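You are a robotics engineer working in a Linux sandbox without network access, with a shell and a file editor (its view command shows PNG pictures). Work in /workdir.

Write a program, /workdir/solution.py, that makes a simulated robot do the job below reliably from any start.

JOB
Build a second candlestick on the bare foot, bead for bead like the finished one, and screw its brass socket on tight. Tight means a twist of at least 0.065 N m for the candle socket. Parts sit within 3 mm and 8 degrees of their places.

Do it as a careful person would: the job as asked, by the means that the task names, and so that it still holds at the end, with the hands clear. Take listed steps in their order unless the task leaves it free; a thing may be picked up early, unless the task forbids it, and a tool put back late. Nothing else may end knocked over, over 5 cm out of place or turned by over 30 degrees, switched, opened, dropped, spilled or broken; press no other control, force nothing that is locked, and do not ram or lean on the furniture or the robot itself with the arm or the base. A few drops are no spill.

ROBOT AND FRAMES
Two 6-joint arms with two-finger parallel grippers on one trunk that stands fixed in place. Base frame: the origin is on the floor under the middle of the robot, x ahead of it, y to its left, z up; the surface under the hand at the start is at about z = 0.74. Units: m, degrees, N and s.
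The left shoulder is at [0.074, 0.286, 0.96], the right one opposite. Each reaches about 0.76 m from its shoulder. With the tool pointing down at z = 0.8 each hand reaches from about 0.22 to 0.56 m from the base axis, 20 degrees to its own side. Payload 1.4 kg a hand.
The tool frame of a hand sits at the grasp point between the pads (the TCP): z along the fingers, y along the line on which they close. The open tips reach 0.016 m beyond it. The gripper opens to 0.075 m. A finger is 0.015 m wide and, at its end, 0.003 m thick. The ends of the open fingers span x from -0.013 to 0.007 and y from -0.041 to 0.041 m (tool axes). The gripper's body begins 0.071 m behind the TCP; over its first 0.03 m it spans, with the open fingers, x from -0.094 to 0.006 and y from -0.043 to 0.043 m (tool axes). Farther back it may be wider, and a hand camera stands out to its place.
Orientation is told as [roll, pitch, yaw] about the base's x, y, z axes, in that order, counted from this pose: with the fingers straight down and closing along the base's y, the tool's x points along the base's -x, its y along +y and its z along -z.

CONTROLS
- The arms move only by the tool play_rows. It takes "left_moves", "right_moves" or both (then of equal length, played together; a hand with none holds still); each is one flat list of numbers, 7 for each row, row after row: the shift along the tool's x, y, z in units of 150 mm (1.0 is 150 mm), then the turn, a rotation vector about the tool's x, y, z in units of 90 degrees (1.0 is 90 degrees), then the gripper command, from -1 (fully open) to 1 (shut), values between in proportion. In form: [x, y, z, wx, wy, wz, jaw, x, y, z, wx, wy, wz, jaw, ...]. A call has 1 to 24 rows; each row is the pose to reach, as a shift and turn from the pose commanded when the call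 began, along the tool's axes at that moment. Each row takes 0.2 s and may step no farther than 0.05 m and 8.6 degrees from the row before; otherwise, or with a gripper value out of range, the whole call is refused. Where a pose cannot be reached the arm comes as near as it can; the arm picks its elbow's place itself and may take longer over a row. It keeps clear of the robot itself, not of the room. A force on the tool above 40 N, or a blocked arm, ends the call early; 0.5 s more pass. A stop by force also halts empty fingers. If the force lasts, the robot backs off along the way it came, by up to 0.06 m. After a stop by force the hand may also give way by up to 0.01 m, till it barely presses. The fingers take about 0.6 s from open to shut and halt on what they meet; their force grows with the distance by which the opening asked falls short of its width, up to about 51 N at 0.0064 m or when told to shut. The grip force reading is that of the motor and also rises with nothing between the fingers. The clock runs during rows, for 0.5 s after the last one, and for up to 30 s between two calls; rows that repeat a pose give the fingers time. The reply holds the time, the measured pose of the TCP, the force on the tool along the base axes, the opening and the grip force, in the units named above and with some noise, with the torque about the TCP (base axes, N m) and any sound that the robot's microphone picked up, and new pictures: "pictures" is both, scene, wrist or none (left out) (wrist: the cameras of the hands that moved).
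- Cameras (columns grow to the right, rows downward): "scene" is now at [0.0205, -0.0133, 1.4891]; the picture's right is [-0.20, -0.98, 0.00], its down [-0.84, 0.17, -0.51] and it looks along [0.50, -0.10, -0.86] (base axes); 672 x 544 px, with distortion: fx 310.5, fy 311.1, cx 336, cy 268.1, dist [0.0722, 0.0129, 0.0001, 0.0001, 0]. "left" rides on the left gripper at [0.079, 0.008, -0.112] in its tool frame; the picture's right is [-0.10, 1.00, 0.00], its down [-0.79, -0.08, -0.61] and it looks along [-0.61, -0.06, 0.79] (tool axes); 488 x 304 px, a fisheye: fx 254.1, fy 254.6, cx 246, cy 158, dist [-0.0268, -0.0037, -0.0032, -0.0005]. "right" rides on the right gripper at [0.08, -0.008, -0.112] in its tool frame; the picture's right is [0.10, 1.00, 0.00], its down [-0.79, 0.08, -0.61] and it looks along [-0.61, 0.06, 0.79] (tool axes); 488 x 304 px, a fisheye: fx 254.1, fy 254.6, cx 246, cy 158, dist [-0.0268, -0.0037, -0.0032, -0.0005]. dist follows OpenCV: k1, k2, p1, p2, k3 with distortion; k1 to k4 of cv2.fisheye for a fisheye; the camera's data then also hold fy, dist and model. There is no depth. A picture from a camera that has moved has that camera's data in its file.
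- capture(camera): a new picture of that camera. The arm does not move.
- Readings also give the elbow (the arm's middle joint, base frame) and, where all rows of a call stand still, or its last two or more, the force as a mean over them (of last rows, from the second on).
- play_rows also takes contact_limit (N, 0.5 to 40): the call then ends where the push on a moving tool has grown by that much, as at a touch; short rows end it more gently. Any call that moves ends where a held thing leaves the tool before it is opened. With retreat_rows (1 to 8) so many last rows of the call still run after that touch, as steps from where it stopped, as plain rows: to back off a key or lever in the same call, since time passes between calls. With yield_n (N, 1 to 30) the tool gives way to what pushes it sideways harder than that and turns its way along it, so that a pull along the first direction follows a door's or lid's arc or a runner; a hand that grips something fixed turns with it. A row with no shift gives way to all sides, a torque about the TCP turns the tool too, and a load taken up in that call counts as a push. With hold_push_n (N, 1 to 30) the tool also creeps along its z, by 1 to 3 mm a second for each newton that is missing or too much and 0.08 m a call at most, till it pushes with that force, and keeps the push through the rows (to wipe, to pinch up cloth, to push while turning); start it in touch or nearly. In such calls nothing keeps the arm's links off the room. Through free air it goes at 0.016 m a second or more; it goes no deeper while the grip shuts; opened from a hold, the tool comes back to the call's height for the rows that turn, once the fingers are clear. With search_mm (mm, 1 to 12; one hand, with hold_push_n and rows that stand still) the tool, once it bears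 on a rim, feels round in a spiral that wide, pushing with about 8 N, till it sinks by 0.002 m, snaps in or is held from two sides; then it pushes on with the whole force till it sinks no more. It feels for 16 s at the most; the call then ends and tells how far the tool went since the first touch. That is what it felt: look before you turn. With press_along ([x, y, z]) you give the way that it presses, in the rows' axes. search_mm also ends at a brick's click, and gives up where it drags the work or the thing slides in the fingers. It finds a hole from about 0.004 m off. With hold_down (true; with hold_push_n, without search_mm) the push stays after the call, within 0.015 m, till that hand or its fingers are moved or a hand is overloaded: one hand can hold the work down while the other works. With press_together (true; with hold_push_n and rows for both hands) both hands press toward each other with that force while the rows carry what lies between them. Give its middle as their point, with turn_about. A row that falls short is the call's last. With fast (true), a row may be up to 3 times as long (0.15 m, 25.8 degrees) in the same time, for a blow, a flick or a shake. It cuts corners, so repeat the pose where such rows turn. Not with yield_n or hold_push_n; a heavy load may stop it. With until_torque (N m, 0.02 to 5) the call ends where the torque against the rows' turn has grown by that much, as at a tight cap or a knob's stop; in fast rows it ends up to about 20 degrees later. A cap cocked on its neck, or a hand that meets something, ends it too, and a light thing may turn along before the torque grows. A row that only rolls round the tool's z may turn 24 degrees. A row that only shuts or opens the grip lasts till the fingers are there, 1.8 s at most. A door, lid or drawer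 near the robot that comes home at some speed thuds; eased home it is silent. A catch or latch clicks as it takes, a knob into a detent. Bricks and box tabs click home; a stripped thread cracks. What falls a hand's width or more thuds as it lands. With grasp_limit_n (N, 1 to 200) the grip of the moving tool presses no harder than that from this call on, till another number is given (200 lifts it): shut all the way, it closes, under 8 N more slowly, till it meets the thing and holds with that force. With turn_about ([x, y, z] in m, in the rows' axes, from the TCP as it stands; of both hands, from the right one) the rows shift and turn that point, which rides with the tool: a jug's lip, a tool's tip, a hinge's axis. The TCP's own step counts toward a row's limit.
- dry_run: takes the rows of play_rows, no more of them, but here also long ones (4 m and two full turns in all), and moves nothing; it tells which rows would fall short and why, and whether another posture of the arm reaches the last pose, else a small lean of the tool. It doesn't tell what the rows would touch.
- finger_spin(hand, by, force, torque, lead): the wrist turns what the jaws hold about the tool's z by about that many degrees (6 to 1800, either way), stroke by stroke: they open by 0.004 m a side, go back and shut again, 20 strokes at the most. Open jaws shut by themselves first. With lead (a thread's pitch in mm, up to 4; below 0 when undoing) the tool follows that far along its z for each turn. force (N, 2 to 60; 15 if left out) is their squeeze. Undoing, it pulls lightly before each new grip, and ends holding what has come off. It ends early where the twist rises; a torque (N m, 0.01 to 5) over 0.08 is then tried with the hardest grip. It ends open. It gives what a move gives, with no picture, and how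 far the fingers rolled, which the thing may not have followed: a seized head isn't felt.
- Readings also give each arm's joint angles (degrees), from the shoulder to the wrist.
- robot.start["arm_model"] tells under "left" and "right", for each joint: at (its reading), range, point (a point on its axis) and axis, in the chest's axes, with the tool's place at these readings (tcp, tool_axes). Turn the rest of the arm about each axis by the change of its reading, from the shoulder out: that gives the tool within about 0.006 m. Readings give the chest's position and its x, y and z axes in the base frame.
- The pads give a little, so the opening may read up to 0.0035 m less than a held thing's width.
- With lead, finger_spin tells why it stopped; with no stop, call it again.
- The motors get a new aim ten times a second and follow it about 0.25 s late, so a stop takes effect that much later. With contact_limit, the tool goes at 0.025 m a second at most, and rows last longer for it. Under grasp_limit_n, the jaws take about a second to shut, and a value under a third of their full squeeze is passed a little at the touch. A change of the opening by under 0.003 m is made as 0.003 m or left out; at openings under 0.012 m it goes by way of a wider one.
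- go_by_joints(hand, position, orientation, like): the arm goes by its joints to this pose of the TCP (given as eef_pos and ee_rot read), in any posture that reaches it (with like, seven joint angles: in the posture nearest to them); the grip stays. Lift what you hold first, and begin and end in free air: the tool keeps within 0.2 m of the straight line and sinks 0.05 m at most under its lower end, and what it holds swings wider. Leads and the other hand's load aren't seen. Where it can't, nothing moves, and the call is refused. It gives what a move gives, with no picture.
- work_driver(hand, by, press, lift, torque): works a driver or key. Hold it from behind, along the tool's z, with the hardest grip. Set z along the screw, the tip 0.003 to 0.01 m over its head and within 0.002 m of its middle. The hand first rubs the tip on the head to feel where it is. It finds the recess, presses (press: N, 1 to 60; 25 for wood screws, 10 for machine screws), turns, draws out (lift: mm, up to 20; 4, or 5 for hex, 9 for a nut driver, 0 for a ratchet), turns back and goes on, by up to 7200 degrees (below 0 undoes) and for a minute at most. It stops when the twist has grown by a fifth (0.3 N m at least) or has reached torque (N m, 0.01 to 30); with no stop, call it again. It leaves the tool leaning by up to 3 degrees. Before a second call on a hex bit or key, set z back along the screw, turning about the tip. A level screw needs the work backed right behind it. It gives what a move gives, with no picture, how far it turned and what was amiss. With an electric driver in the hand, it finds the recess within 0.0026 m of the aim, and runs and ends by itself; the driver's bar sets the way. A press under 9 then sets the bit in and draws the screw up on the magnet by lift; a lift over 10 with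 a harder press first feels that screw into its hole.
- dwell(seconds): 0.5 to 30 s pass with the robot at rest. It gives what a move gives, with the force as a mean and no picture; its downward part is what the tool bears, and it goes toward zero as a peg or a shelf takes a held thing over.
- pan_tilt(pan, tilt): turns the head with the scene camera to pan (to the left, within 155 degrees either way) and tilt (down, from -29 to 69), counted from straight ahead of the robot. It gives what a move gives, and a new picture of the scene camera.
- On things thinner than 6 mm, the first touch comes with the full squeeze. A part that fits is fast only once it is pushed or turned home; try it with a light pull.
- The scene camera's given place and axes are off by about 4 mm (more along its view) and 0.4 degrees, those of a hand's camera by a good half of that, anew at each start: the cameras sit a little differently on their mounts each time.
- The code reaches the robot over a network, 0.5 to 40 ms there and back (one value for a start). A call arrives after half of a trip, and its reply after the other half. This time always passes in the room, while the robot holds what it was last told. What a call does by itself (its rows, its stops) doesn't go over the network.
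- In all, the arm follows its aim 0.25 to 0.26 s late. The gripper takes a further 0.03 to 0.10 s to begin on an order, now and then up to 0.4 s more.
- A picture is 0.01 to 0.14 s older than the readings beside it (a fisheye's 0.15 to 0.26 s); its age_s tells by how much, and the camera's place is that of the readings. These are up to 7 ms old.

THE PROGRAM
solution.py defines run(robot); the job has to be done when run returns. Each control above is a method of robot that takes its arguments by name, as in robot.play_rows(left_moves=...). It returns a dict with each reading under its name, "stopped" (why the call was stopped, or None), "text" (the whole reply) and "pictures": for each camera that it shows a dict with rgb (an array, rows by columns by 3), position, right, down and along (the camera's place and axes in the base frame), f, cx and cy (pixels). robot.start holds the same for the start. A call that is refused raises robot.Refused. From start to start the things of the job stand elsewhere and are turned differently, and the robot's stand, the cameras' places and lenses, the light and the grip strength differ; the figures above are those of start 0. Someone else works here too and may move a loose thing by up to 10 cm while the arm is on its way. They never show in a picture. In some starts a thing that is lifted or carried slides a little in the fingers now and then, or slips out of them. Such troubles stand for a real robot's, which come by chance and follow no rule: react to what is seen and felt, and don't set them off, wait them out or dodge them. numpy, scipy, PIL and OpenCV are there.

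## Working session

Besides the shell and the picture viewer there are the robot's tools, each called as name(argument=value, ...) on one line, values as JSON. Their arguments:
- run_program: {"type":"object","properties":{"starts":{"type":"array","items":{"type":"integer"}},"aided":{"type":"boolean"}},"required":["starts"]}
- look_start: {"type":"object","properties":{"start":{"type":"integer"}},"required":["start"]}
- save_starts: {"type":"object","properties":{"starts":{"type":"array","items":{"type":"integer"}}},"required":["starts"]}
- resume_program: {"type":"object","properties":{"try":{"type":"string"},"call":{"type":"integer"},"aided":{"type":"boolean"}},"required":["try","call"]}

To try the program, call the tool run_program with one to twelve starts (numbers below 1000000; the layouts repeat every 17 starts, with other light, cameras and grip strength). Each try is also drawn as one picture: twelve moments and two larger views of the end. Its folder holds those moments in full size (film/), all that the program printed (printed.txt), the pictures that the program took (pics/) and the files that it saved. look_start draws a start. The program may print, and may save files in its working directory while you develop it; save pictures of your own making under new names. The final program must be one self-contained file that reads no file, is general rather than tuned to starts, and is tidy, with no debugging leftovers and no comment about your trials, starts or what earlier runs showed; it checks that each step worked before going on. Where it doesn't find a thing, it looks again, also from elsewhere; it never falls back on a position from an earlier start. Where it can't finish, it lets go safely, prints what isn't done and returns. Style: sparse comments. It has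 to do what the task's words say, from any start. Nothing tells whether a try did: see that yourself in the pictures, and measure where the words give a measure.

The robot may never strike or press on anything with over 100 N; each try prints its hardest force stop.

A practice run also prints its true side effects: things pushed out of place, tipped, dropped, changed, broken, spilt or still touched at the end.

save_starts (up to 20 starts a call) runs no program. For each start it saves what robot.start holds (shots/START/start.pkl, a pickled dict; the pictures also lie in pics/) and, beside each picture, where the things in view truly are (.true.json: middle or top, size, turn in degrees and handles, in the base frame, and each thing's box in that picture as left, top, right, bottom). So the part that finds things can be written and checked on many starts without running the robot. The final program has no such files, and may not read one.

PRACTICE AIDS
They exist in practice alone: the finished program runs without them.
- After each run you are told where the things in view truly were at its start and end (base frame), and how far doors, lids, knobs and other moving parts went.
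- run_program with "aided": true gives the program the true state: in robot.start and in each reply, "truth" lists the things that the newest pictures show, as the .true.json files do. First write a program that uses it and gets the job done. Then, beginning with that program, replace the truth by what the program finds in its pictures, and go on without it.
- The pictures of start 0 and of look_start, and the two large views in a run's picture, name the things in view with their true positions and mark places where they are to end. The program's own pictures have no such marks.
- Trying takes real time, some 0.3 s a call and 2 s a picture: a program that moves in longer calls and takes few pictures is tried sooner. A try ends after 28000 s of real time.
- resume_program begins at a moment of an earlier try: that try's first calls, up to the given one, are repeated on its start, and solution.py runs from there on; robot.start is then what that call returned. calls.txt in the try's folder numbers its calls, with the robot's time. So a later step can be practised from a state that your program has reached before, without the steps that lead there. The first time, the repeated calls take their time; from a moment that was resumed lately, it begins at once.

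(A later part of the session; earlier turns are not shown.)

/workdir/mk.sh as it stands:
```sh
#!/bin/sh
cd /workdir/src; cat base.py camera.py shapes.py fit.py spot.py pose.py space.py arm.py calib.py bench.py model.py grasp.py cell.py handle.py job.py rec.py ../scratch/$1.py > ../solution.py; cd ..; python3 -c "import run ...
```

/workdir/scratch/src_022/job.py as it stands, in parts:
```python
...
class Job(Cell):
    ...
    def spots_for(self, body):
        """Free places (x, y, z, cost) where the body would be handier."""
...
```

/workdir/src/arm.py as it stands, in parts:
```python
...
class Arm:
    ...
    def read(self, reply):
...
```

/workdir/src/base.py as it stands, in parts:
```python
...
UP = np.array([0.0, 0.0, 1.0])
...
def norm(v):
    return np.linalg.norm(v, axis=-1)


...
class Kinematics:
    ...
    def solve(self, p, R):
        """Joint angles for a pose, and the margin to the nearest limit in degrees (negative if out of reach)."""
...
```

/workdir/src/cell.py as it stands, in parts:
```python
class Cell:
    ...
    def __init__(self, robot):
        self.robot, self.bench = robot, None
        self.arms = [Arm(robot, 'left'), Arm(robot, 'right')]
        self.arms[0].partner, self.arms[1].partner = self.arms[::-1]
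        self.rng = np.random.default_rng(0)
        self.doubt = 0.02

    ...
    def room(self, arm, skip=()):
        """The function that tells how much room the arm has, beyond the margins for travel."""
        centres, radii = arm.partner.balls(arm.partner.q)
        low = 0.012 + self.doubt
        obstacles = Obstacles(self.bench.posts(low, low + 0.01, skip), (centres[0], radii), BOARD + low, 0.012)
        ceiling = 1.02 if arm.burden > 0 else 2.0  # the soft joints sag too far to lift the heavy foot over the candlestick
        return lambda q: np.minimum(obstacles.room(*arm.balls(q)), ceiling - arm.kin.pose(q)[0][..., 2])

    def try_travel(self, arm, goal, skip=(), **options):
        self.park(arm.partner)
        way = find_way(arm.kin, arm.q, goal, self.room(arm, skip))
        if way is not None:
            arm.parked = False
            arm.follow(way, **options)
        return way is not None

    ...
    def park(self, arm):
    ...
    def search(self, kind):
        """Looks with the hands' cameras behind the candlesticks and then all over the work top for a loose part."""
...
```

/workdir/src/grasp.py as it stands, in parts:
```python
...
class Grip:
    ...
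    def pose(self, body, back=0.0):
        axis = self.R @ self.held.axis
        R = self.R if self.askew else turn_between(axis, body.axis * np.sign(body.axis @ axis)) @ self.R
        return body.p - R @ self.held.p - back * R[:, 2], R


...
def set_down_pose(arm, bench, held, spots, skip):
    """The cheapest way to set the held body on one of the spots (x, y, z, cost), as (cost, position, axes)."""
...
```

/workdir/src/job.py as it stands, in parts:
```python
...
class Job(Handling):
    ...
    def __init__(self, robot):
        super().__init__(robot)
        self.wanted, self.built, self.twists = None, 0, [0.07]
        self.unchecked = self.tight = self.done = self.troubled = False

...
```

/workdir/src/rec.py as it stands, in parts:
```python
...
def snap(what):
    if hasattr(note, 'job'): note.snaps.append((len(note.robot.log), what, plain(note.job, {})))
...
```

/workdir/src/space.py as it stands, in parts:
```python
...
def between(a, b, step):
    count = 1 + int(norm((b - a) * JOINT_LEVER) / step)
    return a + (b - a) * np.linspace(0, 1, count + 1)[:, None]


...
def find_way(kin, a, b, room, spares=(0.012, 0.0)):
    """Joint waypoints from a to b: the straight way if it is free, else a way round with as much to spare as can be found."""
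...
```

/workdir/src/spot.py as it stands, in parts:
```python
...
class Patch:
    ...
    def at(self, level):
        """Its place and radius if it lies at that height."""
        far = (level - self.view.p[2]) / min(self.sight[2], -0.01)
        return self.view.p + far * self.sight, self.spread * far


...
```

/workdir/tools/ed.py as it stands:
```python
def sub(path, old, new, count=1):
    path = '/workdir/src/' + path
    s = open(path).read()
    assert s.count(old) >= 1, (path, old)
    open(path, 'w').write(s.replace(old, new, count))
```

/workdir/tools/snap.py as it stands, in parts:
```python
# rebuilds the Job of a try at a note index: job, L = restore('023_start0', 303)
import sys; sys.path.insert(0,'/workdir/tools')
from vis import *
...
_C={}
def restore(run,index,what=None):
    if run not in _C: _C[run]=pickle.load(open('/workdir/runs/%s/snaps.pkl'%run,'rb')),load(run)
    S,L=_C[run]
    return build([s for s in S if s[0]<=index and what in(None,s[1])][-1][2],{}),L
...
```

```bash
cd /workdir && cat > /tmp/p1.py <<'E'
import sys; sys.path.insert(0,'/workdir/tools')
from ed import sub
sub('cell.py',"""        ceiling = 1.02 if arm.burden > 0 else 2.0  # the soft joints sag too far to lift the heavy foot over the candlestick
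""","""        ceiling = 0.985 if arm.burden > 0 else 2.0  # the heavy foot is carried low
""")
sub('cell.py',"self.robot, self.bench = robot, None","self.robot, self.bench, self.wanted = robot, None, None")
sub('job.py',"self.wanted, self.built, self.twists = None, 0, [0.07]","self.built, self.twists = 0, [0.07]")
sub('cell.py',"""    def try_travel(self, arm, goal, skip=(), **options):
        self.park(arm.partner)
        way = find_way(arm.kin, arm.q, goal, self.room(arm, skip))
""","""    def way_round(self, arm, goal, room):
        \"\"\"A way on which the load does not pass over the things that have to stay as they are.\"\"\"
        spared = [body for body in self.bench.things if body.kind not in self.wanted] + [self.bench.model]
        places, sizes = np.array([body.p for body in spared]), np.array([body.shape.radius for body in spared])

        def leeway(q):
            p, R = arm.kin.pose(q)
            apart = norm(((p + R @ arm.held.at(-arm.held.shape.half))[:, None] - places)[..., :2])
            return np.minimum(room(q), (apart - sizes).min(1) - arm.held.shape.radius)

        return find_way(arm.kin, arm.q, goal, leeway)

    def try_travel(self, arm, goal, skip=(), **options):
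        self.park(arm.partner)
        room = self.room(arm, skip)
        way = arm.held and self.way_round(arm, goal, room) or find_way(arm.kin, arm.q, goal, room)
""")
E
python3 /tmp/p1.py && ./mk.sh e14 && cat > scratch/l2.py <<'E'
import sys,glob,os,re,time; sys.path.insert(0,'/workdir/tools')
from snap import *
import snap
def ln(a,way): 
    P=np.vstack([a.kin.pose(between(x,y,.01))[0] for x,y in zip(way,way[1:])]); return '%d/%.2f/%.2f'%(len(way),norm(np.diff(P,axis=0)).sum(),P[:,2].max())
for d in sorted(glob.glob('runs/03[14]*')):
    run=os.path.basename(d); snap._C.clear()
    txt=open(d+'/notes.txt').read()
    m=re.search(r'grip foot (\w+).*\n(?:(?!.*TROUBLE).*\n)*?\[(\d+) \d+s\] closed.*\n\[(\d+) \d+s\] held',txt)
    if not m: continue
    job,L=restore(run,int(m.group(3)),'held'); a=[x for x in job.arms if x.side==m.group(1)][0]; b=job.bench
    down=set_down_pose(a,b,a.held,job.spots_for(b.foot),[b.foot]); t0=time.time()
    goal=a.kin.solve(down[1]+0.06*UP,down[2])[0]
    w0=find_way(a.kin,a.q,goal,job.room(a,[b.foot])); w1=job.way_round(a,goal,job.room(a,[b.foot]))
    print(run[4:],w0 and ln(a,w0),w1 and ln(a,w1),round(time.time()-t0,1),end='; ')
E
python3 scratch/l2.py
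```

```text
start303 10/0.38/0.95 8/0.45/0.94 1.7; start304 7/0.40/0.94 8/0.48/0.95 0.6; start306 6/0.31/0.92 10/0.37/0.94 1.8; start312 9/0.45/0.95 9/0.50/0.94 2.5; start313 2/0.43/0.94 2/0.43/0.94 0.0; start314 11/0.38/0.95 13/0.43/0.95 2.3; start315 2/0.15/0.92 2/0.15/0.92 0.0; start316 9/0.44/0.93 6/0.45/0.93 1.6; start320 2/0.29/0.93 9/0.29/0.94 0.6; start321 2/0.44/0.96 10/0.49/0.96 0.7; start322 2/0.08/0.93 2/0.08/0.93 0.0; start323 2/0.32/0.92 7/0.33/0.93 0.8; start324 2/0.31/0.92 11/0.33/0.93 0.9; start325 2/0.42/0.92 8/0.45/0.95 1.1; start326 13/0.54/0.95 14/0.47/0.94 2.2; start327 2/0.37/0.96 10/0.42/0.95 0.8; start328 2/0.37/0.95 9/0.35/0.93 0.6; start329 10/0.46/0.96 14/0.51/0.96 2.9; start330 2/0.43/0.94 10/0.44/0.96 0.7; start331 11/0.40/0.95 11/0.50/0.96 2.7; 
```

```bash
cd /workdir; ls; wc -l src/*.py solution.py; cat mk.sh; cat scratch/e14.py
```

```text
__pycache__
mk.sh
pics
runs
scratch
shots
solution.py
src
start0
tools
   216 src/arm.py
    72 src/arm0.py
   153 src/base.py
   103 src/bench.py
   143 src/calib.py
    51 src/camera.py
   154 src/cell.py
    82 src/fit.py
   140 src/grasp.py
   216 src/handle.py
   239 src/job.py
    68 src/model.py
    68 src/pose.py
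    63 src/rec.py
   147 src/shapes.py
   140 src/space.py
   154 src/spot.py
  2142 solution.py
  4351 total
#!/bin/sh
cd /workdir/src; cat base.py camera.py shapes.py fit.py spot.py pose.py space.py arm.py calib.py bench.py model.py grasp.py cell.py handle.py job.py rec.py ../scratch/$1.py > ../solution.py; cd ..; python3 -c "import runpy;runpy.run_path('solution.py')"; python3 tools/names.py


def experiment(robot):
    note.job = Job(robot)
    note.job.work()
```

```bash
cd /workdir/src; cat base.py camera.py shapes.py fit.py
```

```text
import contextlib
import copy
import itertools
import math

import cv2
import numpy as np
from scipy.optimize import least_squares
from scipy.sparse.csgraph import dijkstra
from scipy.spatial.transform import Rotation

UP = np.array([0.0, 0.0, 1.0])
FINGERS_DOWN = np.diag([-1.0, 1.0, -1.0])
JAW_SPAN = 0.075
FINGER_END = 0.016
TABLE, BOARD = 0.74, 0.75


class Trouble(Exception):
    """A step did not work out."""


def norm(v):
    return np.linalg.norm(v, axis=-1)


def unit(v):
    v = np.asarray(v, float)
    return v / np.maximum(norm(v), 1e-12)[..., None]


def rot(vec):
    return Rotation.from_rotvec(vec).as_matrix()


def rotvec(R):
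    return Rotation.from_matrix(R).as_rotvec()


def angle(a, b):
    return math.degrees(math.acos(np.clip(unit(a) @ unit(b), -1, 1)))


def across(v, axis):
    return v - (v @ axis) * axis


def frame_of(axis):
    """Two unit vectors square to the axis and to each other."""
    u = unit(np.cross(axis, np.eye(3)[np.argmin(np.abs(axis))]))
    return u, np.cross(axis, u)


def turn_between(a, b):
    axis = np.cross(unit(a), unit(b))
    return rot(unit(axis) * math.atan2(norm(axis), unit(a) @ unit(b)))


def turns(axis, angles):
    c, s = np.cos(angles), np.sin(angles)
    i, j = (axis + 1) % 3, (axis + 2) % 3
    R = np.zeros(np.shape(angles) + (3, 3))
    R[..., axis, axis], R[..., i, i], R[..., j, j], R[..., j, i], R[..., i, j] = 1, c, c, s, -s
    return R


def tool_axes(yaw, lean=0.0, roll=0.0):
    """Axes of a tool that points down, leans its fingers forward by lean and is then turned by yaw."""
    return turns(2, np.radians(yaw)) @ turns(1, -np.radians(lean)) @ turns(0, np.radians(roll)) @ FINGERS_DOWN


class Kinematics:
    """Closed-form kinematics of one arm's six moving joints, sized from the robot's own model.

    errors holds the offsets of the joint readings (degrees) and the shift (mm) and tilt (degrees) of the arm's root.
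    """

    def __init__(self, start, side):
        model = start['arm_model'][side]
        at, points, axes, self.limits = (np.delete(np.array(model[key], float), 2, 0)
                                         for key in ('at', 'point', 'axis', 'range'))
        R, t, pts, dirs = np.eye(3), np.zeros(3), [], []
        for point, axis, change in zip(points, axes, np.radians([0, 0, 90, 90, 90, 0] - at)):
            pts.append(R @ point + t)
            dirs.append(R @ axis)
            step = rot(unit(axis) * change)
            t = R @ (point - step @ point) + t
            R = R @ step
        tcp, fore = R @ model['tcp'] + t, pts[3] - pts[2]
        self.sign = np.sign([dirs[0][2], dirs[4][0], dirs[5][2]])
        self.root = np.array(start['chest position']) + [pts[0][0], pts[0][1], pts[1][2]]
        self.offset, self.upper = pts[1][0] - pts[0][0], pts[2][2] - pts[1][2]
        self.fore, self.bend = math.hypot(fore[0], fore[2]), math.atan2(fore[2], fore[0])
        self.wrist = pts[3][2] - pts[4][2]
        self.hand = np.array([pts[5][0] - tcp[0], 0.0, pts[4][2] - tcp[2]])
        self.set_errors(np.zeros(12))

    def set_errors(self, errors):
        self.offsets, self.base, self.tilt = errors[:6], self.root + errors[6:9] / 1000, rot(np.radians(errors[9:12]))

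    def chain(self, q):
        """TCP, tool axes, and the elbow, the two wrist joints and the last link's forward axis."""
        q = np.moveaxis(np.radians(q + self.offsets), -1, 0)
        turret, pitch = self.tilt @ turns(2, q[0] * self.sign[0]), q[1] + q[2] + q[3] - math.pi
        out, up, slope = turret[..., 0], turret[..., 2], self.bend + math.pi / 2 - q[1] - q[2]
        link = turret @ turns(1, pitch)
        elbow = self.base + out * (self.offset + self.upper * np.sin(q[1]))[..., None] \
            + up * (self.upper * np.cos(q[1]))[..., None]
        upper = elbow + self.fore * (out * np.cos(slope)[..., None] + up * np.sin(slope)[..., None])
        lower = upper - self.wrist * link[..., 2]
        R = link @ turns(0, (q[4] - math.pi / 2) * self.sign[1]) @ turns(2, q[5] * self.sign[2]) @ FINGERS_DOWN
        return lower + R @ self.hand, R, (elbow, upper, lower, link[..., 0])

    def pose(self, q):
        return self.chain(q)[:2]

    def solve(self, p, R):
        """Joint angles for a pose, and the margin to the nearest limit in degrees (negative if out of reach)."""
        lower, R = (p - R @ self.hand - self.base) @ self.tilt, self.tilt.T @ R
        az = math.atan2(lower[1], lower[0])
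        out, side = np.array([math.cos(az), math.sin(az), 0]), np.array([-math.sin(az), math.cos(az), 0])
        z = R[:, 2]
        swing, pitch = math.asin(np.clip(z @ side, -1, 1)), math.atan2(-(z @ out), -z[2])
        x0 = math.sin(pitch) * UP - math.cos(pitch) * out
        roll = math.atan2(-np.linalg.det([x0, R[:, 0], z]), x0 @ R[:, 0])
        upper = lower + self.wrist * (math.sin(pitch) * out + math.cos(pitch) * UP)
        r, h = upper @ out - self.offset, upper[2]
        span = math.hypot(r, h)
        inner = math.acos(np.clip((self.upper ** 2 + self.fore ** 2 - span ** 2) / (2 * self.upper * self.fore), -1, 1))
        lift = math.atan2(r, h) - math.asin(min(1, self.fore * math.sin(inner) / span))
        fold = math.pi + self.bend - inner
        q = np.degrees([az * self.sign[0], lift, fold, pitch + math.pi - lift - fold,
                        math.pi / 2 + swing * self.sign[1], roll * self.sign[2]]) - self.offsets
        gaps = np.minimum(q - self.limits[:, 0], self.limits[:, 1] - q)
        return q, min(gaps.min(), (180 - math.degrees(inner)) / 2 - 6)

    def bearing(self, p):
        return math.degrees(math.atan2(p[1] - self.base[1], p[0] - self.base[0]))

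    def distance(self, p):
        return norm((p - self.base)[..., :2])

    def jacobian(self, q):
        """Change of TCP (m) and of tool orientation (rad, base axes) per degree of each joint."""
        p, R = self.pose(q + np.vstack([np.zeros(6), 0.01 * np.eye(6)]))
        return np.hstack([p[1:] - p[0], rotvec(R[1:] @ R[0].T)]).T / 0.01

    def weight(self, q, load=0.0):
        """The torque that holds each joint against gravity, as the degrees of aim that its motor needs for it."""
        p, R, (elbow, upper, lower, _) = self.chain(q[..., None, :] + np.vstack([np.zeros(6), 0.01 * np.eye(6)]))
        moment = 1.25 * elbow[..., 2] - 1.13 * upper[..., 2] + 2.93 * lower[..., 2] + R[..., 2, :] @ [-0.0046, 0, 0.0675]
        moment = moment + load * p[..., 2]
        return 9.81 * (moment[..., 1:] - moment[..., :1]) / math.radians(0.01) / np.radians([80, 80, 80, 10, 10, 10])


class View:
    """One picture with its lens and its place (axes: right, down, along) in some frame."""

    def __init__(self, picture, gains=1.0):
        self.rgb = np.asarray(picture['rgb'])
        self.focal = np.array([picture['f'], picture.get('fy', picture['f'])], float)
        self.centre = np.array([picture['cx'], picture['cy']], float)
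        self.dist = np.array(picture['dist'], float)
        self.fisheye = picture['model'] == 'fisheye'
        self.p = np.array(picture['position'], float)
        axes = np.array([picture['right'], picture['down'], picture['along']], float).T
        self.R = Rotation.from_matrix(axes).as_matrix()
        self.covered, self.dull = [], False
        self.balance(gains)

    def balance(self, gains):
        self.light = (self.rgb * gains / 255).astype(np.float32)

    def shows(self, pixels, margin):
        height, width = self.rgb.shape[:2]
        inside = ((pixels > margin) & (pixels < np.array([width, height]) - 1 - margin)).all(-1)
        return inside & (norm(pixels - self.centre) < (262 if self.fisheye else 500) - margin)

    def _bent(self, t):
        k, t2 = self.dist, t * t
        if self.fisheye:
            return t * (1 + t2 * (k[0] + t2 * (k[1] + t2 * (k[2] + t2 * k[3]))))
        return t * (1 + t2 * (k[0] + t2 * (k[1] + t2 * k[4])))

    def lens(self, c):
        """Pixels of points given in the camera's own axes."""
        r = np.maximum(np.hypot(c[..., 0], c[..., 1]), 1e-12)
        t = np.minimum(np.arctan2(r, c[..., 2]), 1.4) if self.fisheye else r / np.maximum(c[..., 2], 1e-3)
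        return c[..., :2] * (self._bent(t) / r)[..., None] * self.focal + self.centre

    def project(self, points):
        return self.lens((np.asarray(points, float) - self.p) @ self.R)

    def rays(self, pixels):
        d = (np.asarray(pixels, float) - self.centre) / self.focal
        r = np.maximum(np.hypot(d[..., 0], d[..., 1]), 1e-12)
        table = np.linspace(0, 1.4 if self.fisheye else 1.8, 600)
        t = np.interp(r, self._bent(table), table)
        t = t if self.fisheye else np.arctan(t)
        return np.concatenate([d * (np.sin(t) / r)[..., None], np.cos(t)[..., None]], -1) @ self.R.T

    def on_level(self, pixels, z):
        d = self.rays(pixels)
        return self.p + d * ((z - self.p[2]) / np.minimum(d[..., 2], -1e-3))[..., None]


CIRCLE = np.array([(math.cos(t), math.sin(t)) for t in np.radians(np.arange(0, 360, 5))])


def mirrored(half):
    return [(r, -h) for r, h in half[::-1]] + half


def ball_profile(radius, half_height):
    return mirrored([(math.sqrt(radius ** 2 - h ** 2), h) for h in np.linspace(0.5, half_height, 9)])


class Shape:
    """A turned part: convex pieces as (radius, height) in mm about its middle, and dark openings in its ends."""

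    def __init__(self, colour, pieces, openings=()):
        self.colour = colour
        self.pieces = [np.array(piece, float) / 1000 for piece in pieces]
        self.openings = [(r / 1000, h / 1000) for r, h in openings]
        self.profile = np.vstack(self.pieces)
        self.radius, self.half = self.profile[:, 0].max(), self.profile[:, 1].max()
        self.size = float(norm(self.profile).max())
        sole = self.profile[self.profile[:, 1] < self.profile[:, 1].min() + 1e-4, 0].max()
        self.topple = math.degrees(math.atan2(sole, self.half))

    def below(self, axis):
        """How far the lowest point lies under the middle."""
        return float((self.profile[:, 0] * math.hypot(*axis[:2]) - self.profile[:, 1] * axis[2]).max())


def bead(colour, profile, sunk=1.0):
    return Shape(colour, [profile], [(3.4, profile[-1][1] - sunk), (3.4, sunk - profile[-1][1])])


SHAPES = {
    'blue': bead('blue', ball_profile(16.5, 14)),
    'purple': bead('purple', ball_profile(16.5, 14)),
    'orange': bead('orange', ball_profile(13, 11)),
    'red': bead('red', mirrored([(15, 1.5), (8.2, 12)])),
    'green': bead('green', mirrored([(11 - 3.5 * (h / 14) ** 2, h) for h in np.linspace(1, 14, 6)])),
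    'black': bead('black', mirrored([(11 - 3.5 * (h / 14) ** 2, h) for h in np.linspace(1, 14, 6)])),
    'white': bead('white', mirrored([(16, 4.8), (14.8, 6)])),
    'spacer': bead('brass', mirrored([(13, 4.2), (11.7, 5.5)])),
    'socket': Shape('brass', [[(8.5, -19), (8.5, -9.2)], [(8.5, -9.2), (21, -8.2), (21, -6.7)], [(13.2, -6.7), (13.2, 18)],
                              [(13.2, 18), (14.5, 18.3), (14.5, 19)]], [(11, 19)]),
    'foot': Shape('brass', [[(40, -84), (48, -81), (48, -78), (30, -72), (11, -65.5)],
                            [(10.5, -66), (10.5, -62)], [(2.5, -62), (2.5, 83), (1.7, 84)]]),
    'stack': Shape('brass', [[(17, -62), (17, 74)], [(21, 84), (21, 113)]]),
}
BEADS = [kind for kind in SHAPES if kind not in ('socket', 'foot', 'stack')]

# hue, hue tolerance, least saturation, and a mix of red, green and blue in which the colour stands out
COLOURS = {
    'red': (-1, 11, 0.45, (1, -0.8, -0.3)),
    'orange': (19, 8, 0.5, (1, -0.4, -0.7)),
    'brass': (41, 14, 0.47, (0.6, 0.4, -1.1)),
    'green': (130, 45, 0.24, (-0.7, 1, -0.35)),
    'blue': (227, 16, 0.44, (-0.2, -0.9, 1)),
    'purple': (275, 28, 0.3, (0.45, -1, 0.55)),
    'white': (None, None, None, (0.8, 0.2, -0.3)),
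    'black': (None, None, None, (-0.3, -0.3, -0.3)),
}


class Body:
    """A shape at a place; give and sway are how far (m, rad) a fit is expected to move it."""

    def __init__(self, kind, p, axis=UP, give=0.01, sway=0.5):
        self.kind, self.shape = kind, SHAPES[kind]
        self.p, self.axis = np.array(p, float), unit(axis)
        self.give, self.sway, self.score = give, sway, 0.0
        self.examined = False

    def moved(self, p, R):
        """The same body seen from a frame in which its present frame lies at p, R."""
        return Body(self.kind, p + R @ self.p, R @ self.axis, self.give, self.sway)

    def tilt(self):
        tilt = angle(self.axis, UP)
        return tilt if self.kind in ('socket', 'foot') else min(tilt, 180 - tilt)

    def lowest(self):
        return self.p[2] - self.shape.below(self.axis)

    def at(self, height):
        return self.p + height * self.axis

    def ring(self, radius, height):
        return self.at(height) + radius * CIRCLE @ np.array(frame_of(self.axis))

    def pieces(self):
        ring = CIRCLE @ np.array(frame_of(self.axis))
        return [(self.p + piece[:, 1, None, None] * self.axis + piece[:, 0, None, None] * ring).reshape(-1, 3)
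                for piece in self.shape.pieces]

    def outline(self, view):
        """Points on the visible edges, their outward normals in the picture, and which of them rim an opening."""
        sight = unit(self.p - view.p)
        flat = np.array(frame_of(sight)).T
        pixel = 1 / view.focal[0]

        def plane(points):
            d = points - view.p
            return d @ flat / np.maximum(d @ sight, 0.01)[:, None]

        def trace(points, least):
            points = points[cv2.convexHull(plane(points).astype(np.float32), returnPoints=False)[:, 0]]
            points = np.vstack([points, points[:1]])
            run = np.concatenate([[0], np.cumsum(norm(np.diff(plane(points), axis=0)))])
            stops = np.linspace(0, run[-1], int(np.clip(run[-1] / pixel / 2, least, 150)), endpoint=False)
            on, ahead, behind = (np.stack([np.interp((stops + shift) % run[-1], run, c) for c in points.T], 1)
                                 for shift in (0, 0.4 * pixel, -0.4 * pixel))
            normals = unit(view.project(ahead) - view.project(behind)) @ [[0, 1], [-1, 0]]
            out = on + unit(np.cross(ahead - behind, on - view.p)) * 1e-4
            out = np.where((((plane(out) - plane(on)) * (plane(on) - plane(points).mean(0))).sum(1) > 0)[:, None],
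                           out, 2 * on - out)
            normals *= np.sign(((view.project(out) - view.project(on)) * normals).sum(1))[:, None]
            return on, normals, plane(points)

        traced = [trace(piece, 16) for piece in self.pieces()]
        points, normals, rims = [], [], []
        for i, (on, normal, _) in enumerate(traced):
            keep = np.ones(len(on), bool)
            for j, (_, _, hull) in enumerate(traced):
                if i != j:
                    keep &= depth_inside(hull, plane(on)) < -pixel
            points.append(on[keep]), normals.append(normal[keep]), rims.append(np.zeros(keep.sum(), bool))
        for radius, height in [] if view.dull else self.shape.openings:
            if unit(view.p - self.at(height)) @ self.axis * np.sign(height) > 0.3:
                on, normal, _ = trace(self.ring(radius, height), 16)
                points.append(on), normals.append(normal), rims.append(np.ones(len(on), bool))
        return np.vstack(points), np.vstack(normals), np.concatenate(rims)


def depth_inside(polygon, points):
    """How far each point lies inside a closed convex polygon; negative outside."""
    sides = np.diff(polygon, axis=0)
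    long = norm(sides) > 1e-9
    normals = unit(sides[long]) @ [[0, 1], [-1, 0]]
    normals *= np.sign(((polygon.mean(0) - polygon[:-1][long]) * normals).sum(1))[:, None]
    return (points @ normals.T - (polygon[:-1][long] * normals).sum(1)).min(1)


def hull_of(pixels):
    hull = cv2.convexHull(np.asarray(pixels, np.float32))[:, 0].astype(float)
    return np.vstack([hull, hull[:1]])

EDGE_BIAS = 0.45


def find_edges(view, pixels, normals, mix, reach):
    """How far out along each normal the colour mix falls off most steeply, and how steeply."""
    steps = np.arange(-reach - 2.5, reach + 2.6, 0.5)
    grid = pixels[:, None] + steps[:, None] * normals[:, None]
    colours = 0
    for side in (-0.8, 0.0, 0.8):
        at = (grid + side * normals[:, None, ::-1] * [1, -1]).astype(np.float32)
        colours = colours + cv2.remap(view.light, at[..., 0], at[..., 1], cv2.INTER_CUBIC, borderMode=cv2.BORDER_REPLICATE) / 3
    level = (colours * mix[:, None]).sum(-1)
    taps = np.arange(-2, 2.1, 0.5)
    fall = np.lib.stride_tricks.sliding_window_view(level, 9, 1) @ (-taps * np.exp(-taps ** 2 / 1.1) / 3.3)
    steps, rows = steps[4:-4], np.arange(len(pixels))
    peak = 1 + np.argmax((fall * np.exp(-0.5 * (steps / (1.2 * reach)) ** 2))[:, 1:-1], 1)
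    a, b, c = (fall[rows, peak + k] for k in (-1, 0, 1))
    shift = np.clip(0.25 * (c - a) / np.maximum(2 * b - a - c, 1e-9), -0.5, 0.5)
    return steps[peak] + shift, np.maximum(b, 0) * (b > 0.97 * np.maximum(a, c))


def sightings(body, view, reach, others=()):
    """Outline points of a body with their picture normals, the misses to the edges found, and their strengths."""
    points, normals, rims = body.outline(view)
    pixels = view.project(points)
    keep = view.shows(pixels, 3)
    for hull in view.covered:
        keep &= depth_inside(hull, pixels) < -1.5
    for other in others:
        sight = other.p - view.p
        if sight @ view.R[:, 2] > 0.04:
            behind = norm(points - view.p) > norm(sight) - other.shape.half * abs(unit(sight) @ other.axis)
            keep &= ~behind | (depth_inside(hull_of(view.project(np.vstack(other.pieces()))), pixels) < -1.5)
    points, normals, rims, pixels = points[keep], normals[keep], rims[keep], pixels[keep]
    if not len(points):
        return points, normals, np.zeros(0), np.zeros(0), rims
    mix = np.array(COLOURS[body.shape.colour][3])
    misses, strengths = find_edges(view, pixels, normals, np.where(rims[:, None], -0.5 * mix - 0.15, mix), reach)
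    return points, normals, misses + np.where(rims, 0, EDGE_BIAS), strengths, rims


def fit(body, views, reaches=(5, 3, 2, 1.5), ties=(), others=()):
    """Moves a body till its outline lies on the edges in the views.

    Each tie (direction, value, give) says how far along that direction its middle is known to lie.
    """
    start, upright = body.p.copy(), body.axis.copy()
    for reach in reaches:
        tilts, rows, wanted, trust = np.array(frame_of(body.axis)), [], [], []
        for view in views:
            points, normals, misses, strengths, rims = sightings(body, view, reach, others)
            if len(points) < 5:
                continue
            moves = [np.broadcast_to(e, points.shape) for e in np.eye(3)] + [np.cross(t, points - body.p) for t in tilts]
            pixels = view.project(points)
            slopes = [((view.project(points + 1e-5 * m) - pixels) * normals).sum(1) / 1e-5 for m in moves]
            rows.append(np.stack(slopes + [~rims, rims], 1))
            wanted.append(misses)
            trust.append(np.minimum(strengths / (0.5 * np.percentile(strengths, 70) + 0.004), 1) ** 2)
        if not rows:
            body.score = 0.0
            return body
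        rows, wanted, trust = np.vstack(rows), np.concatenate(wanted), np.concatenate(trust)
        stiff = 1 / np.array([body.give] * 3 + [body.sway] * 2 + [0.25 if body.shape.colour == 'brass' else 0.15, 0.4])
        prior = np.vstack([np.diag(stiff)] + [np.append(way, np.zeros(4)) / give for way, _, give in ties])
        pull = np.concatenate([stiff * np.concatenate([start - body.p, tilts @ np.cross(body.axis, upright), [0, 0]]),
                               [(value - way @ body.p) / give for way, value, give in ties]])
        step = np.zeros(7)
        for scale in np.array([1.0, 0.6, 0.4, 0.3]) * reach:
            weight = trust / (1 + ((wanted - rows @ step) / scale) ** 2) ** 2 / 0.8 ** 2
            step = np.linalg.solve(rows.T * weight @ rows + prior.T @ prior, rows.T @ (weight * wanted) + prior.T @ pull)
        body.p, body.axis = body.p + step[:3], rot(step[3:5] @ tilts) @ body.axis
        body.score = float(np.mean(trust * np.exp(-0.5 * ((wanted - rows @ step) / 0.6) ** 2)))
    return body


def refit(body, view, others, sway):
    """Finds a body again in one view, close to its known pose or, if that fits clearly better, a little farther off."""
    near, far = (fit(Body(body.kind, body.p, body.axis, give, sway), [view], reaches, [(UP, body.p[2], lift)], others)
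                 for give, lift, reaches in ((0.0018, 0.0003, (5, 3, 2, 1.5)), (0.006, 0.002, (12, 8, 5, 2.5, 1.5))))
    return far if far.score > near.score + 0.15 else near
```

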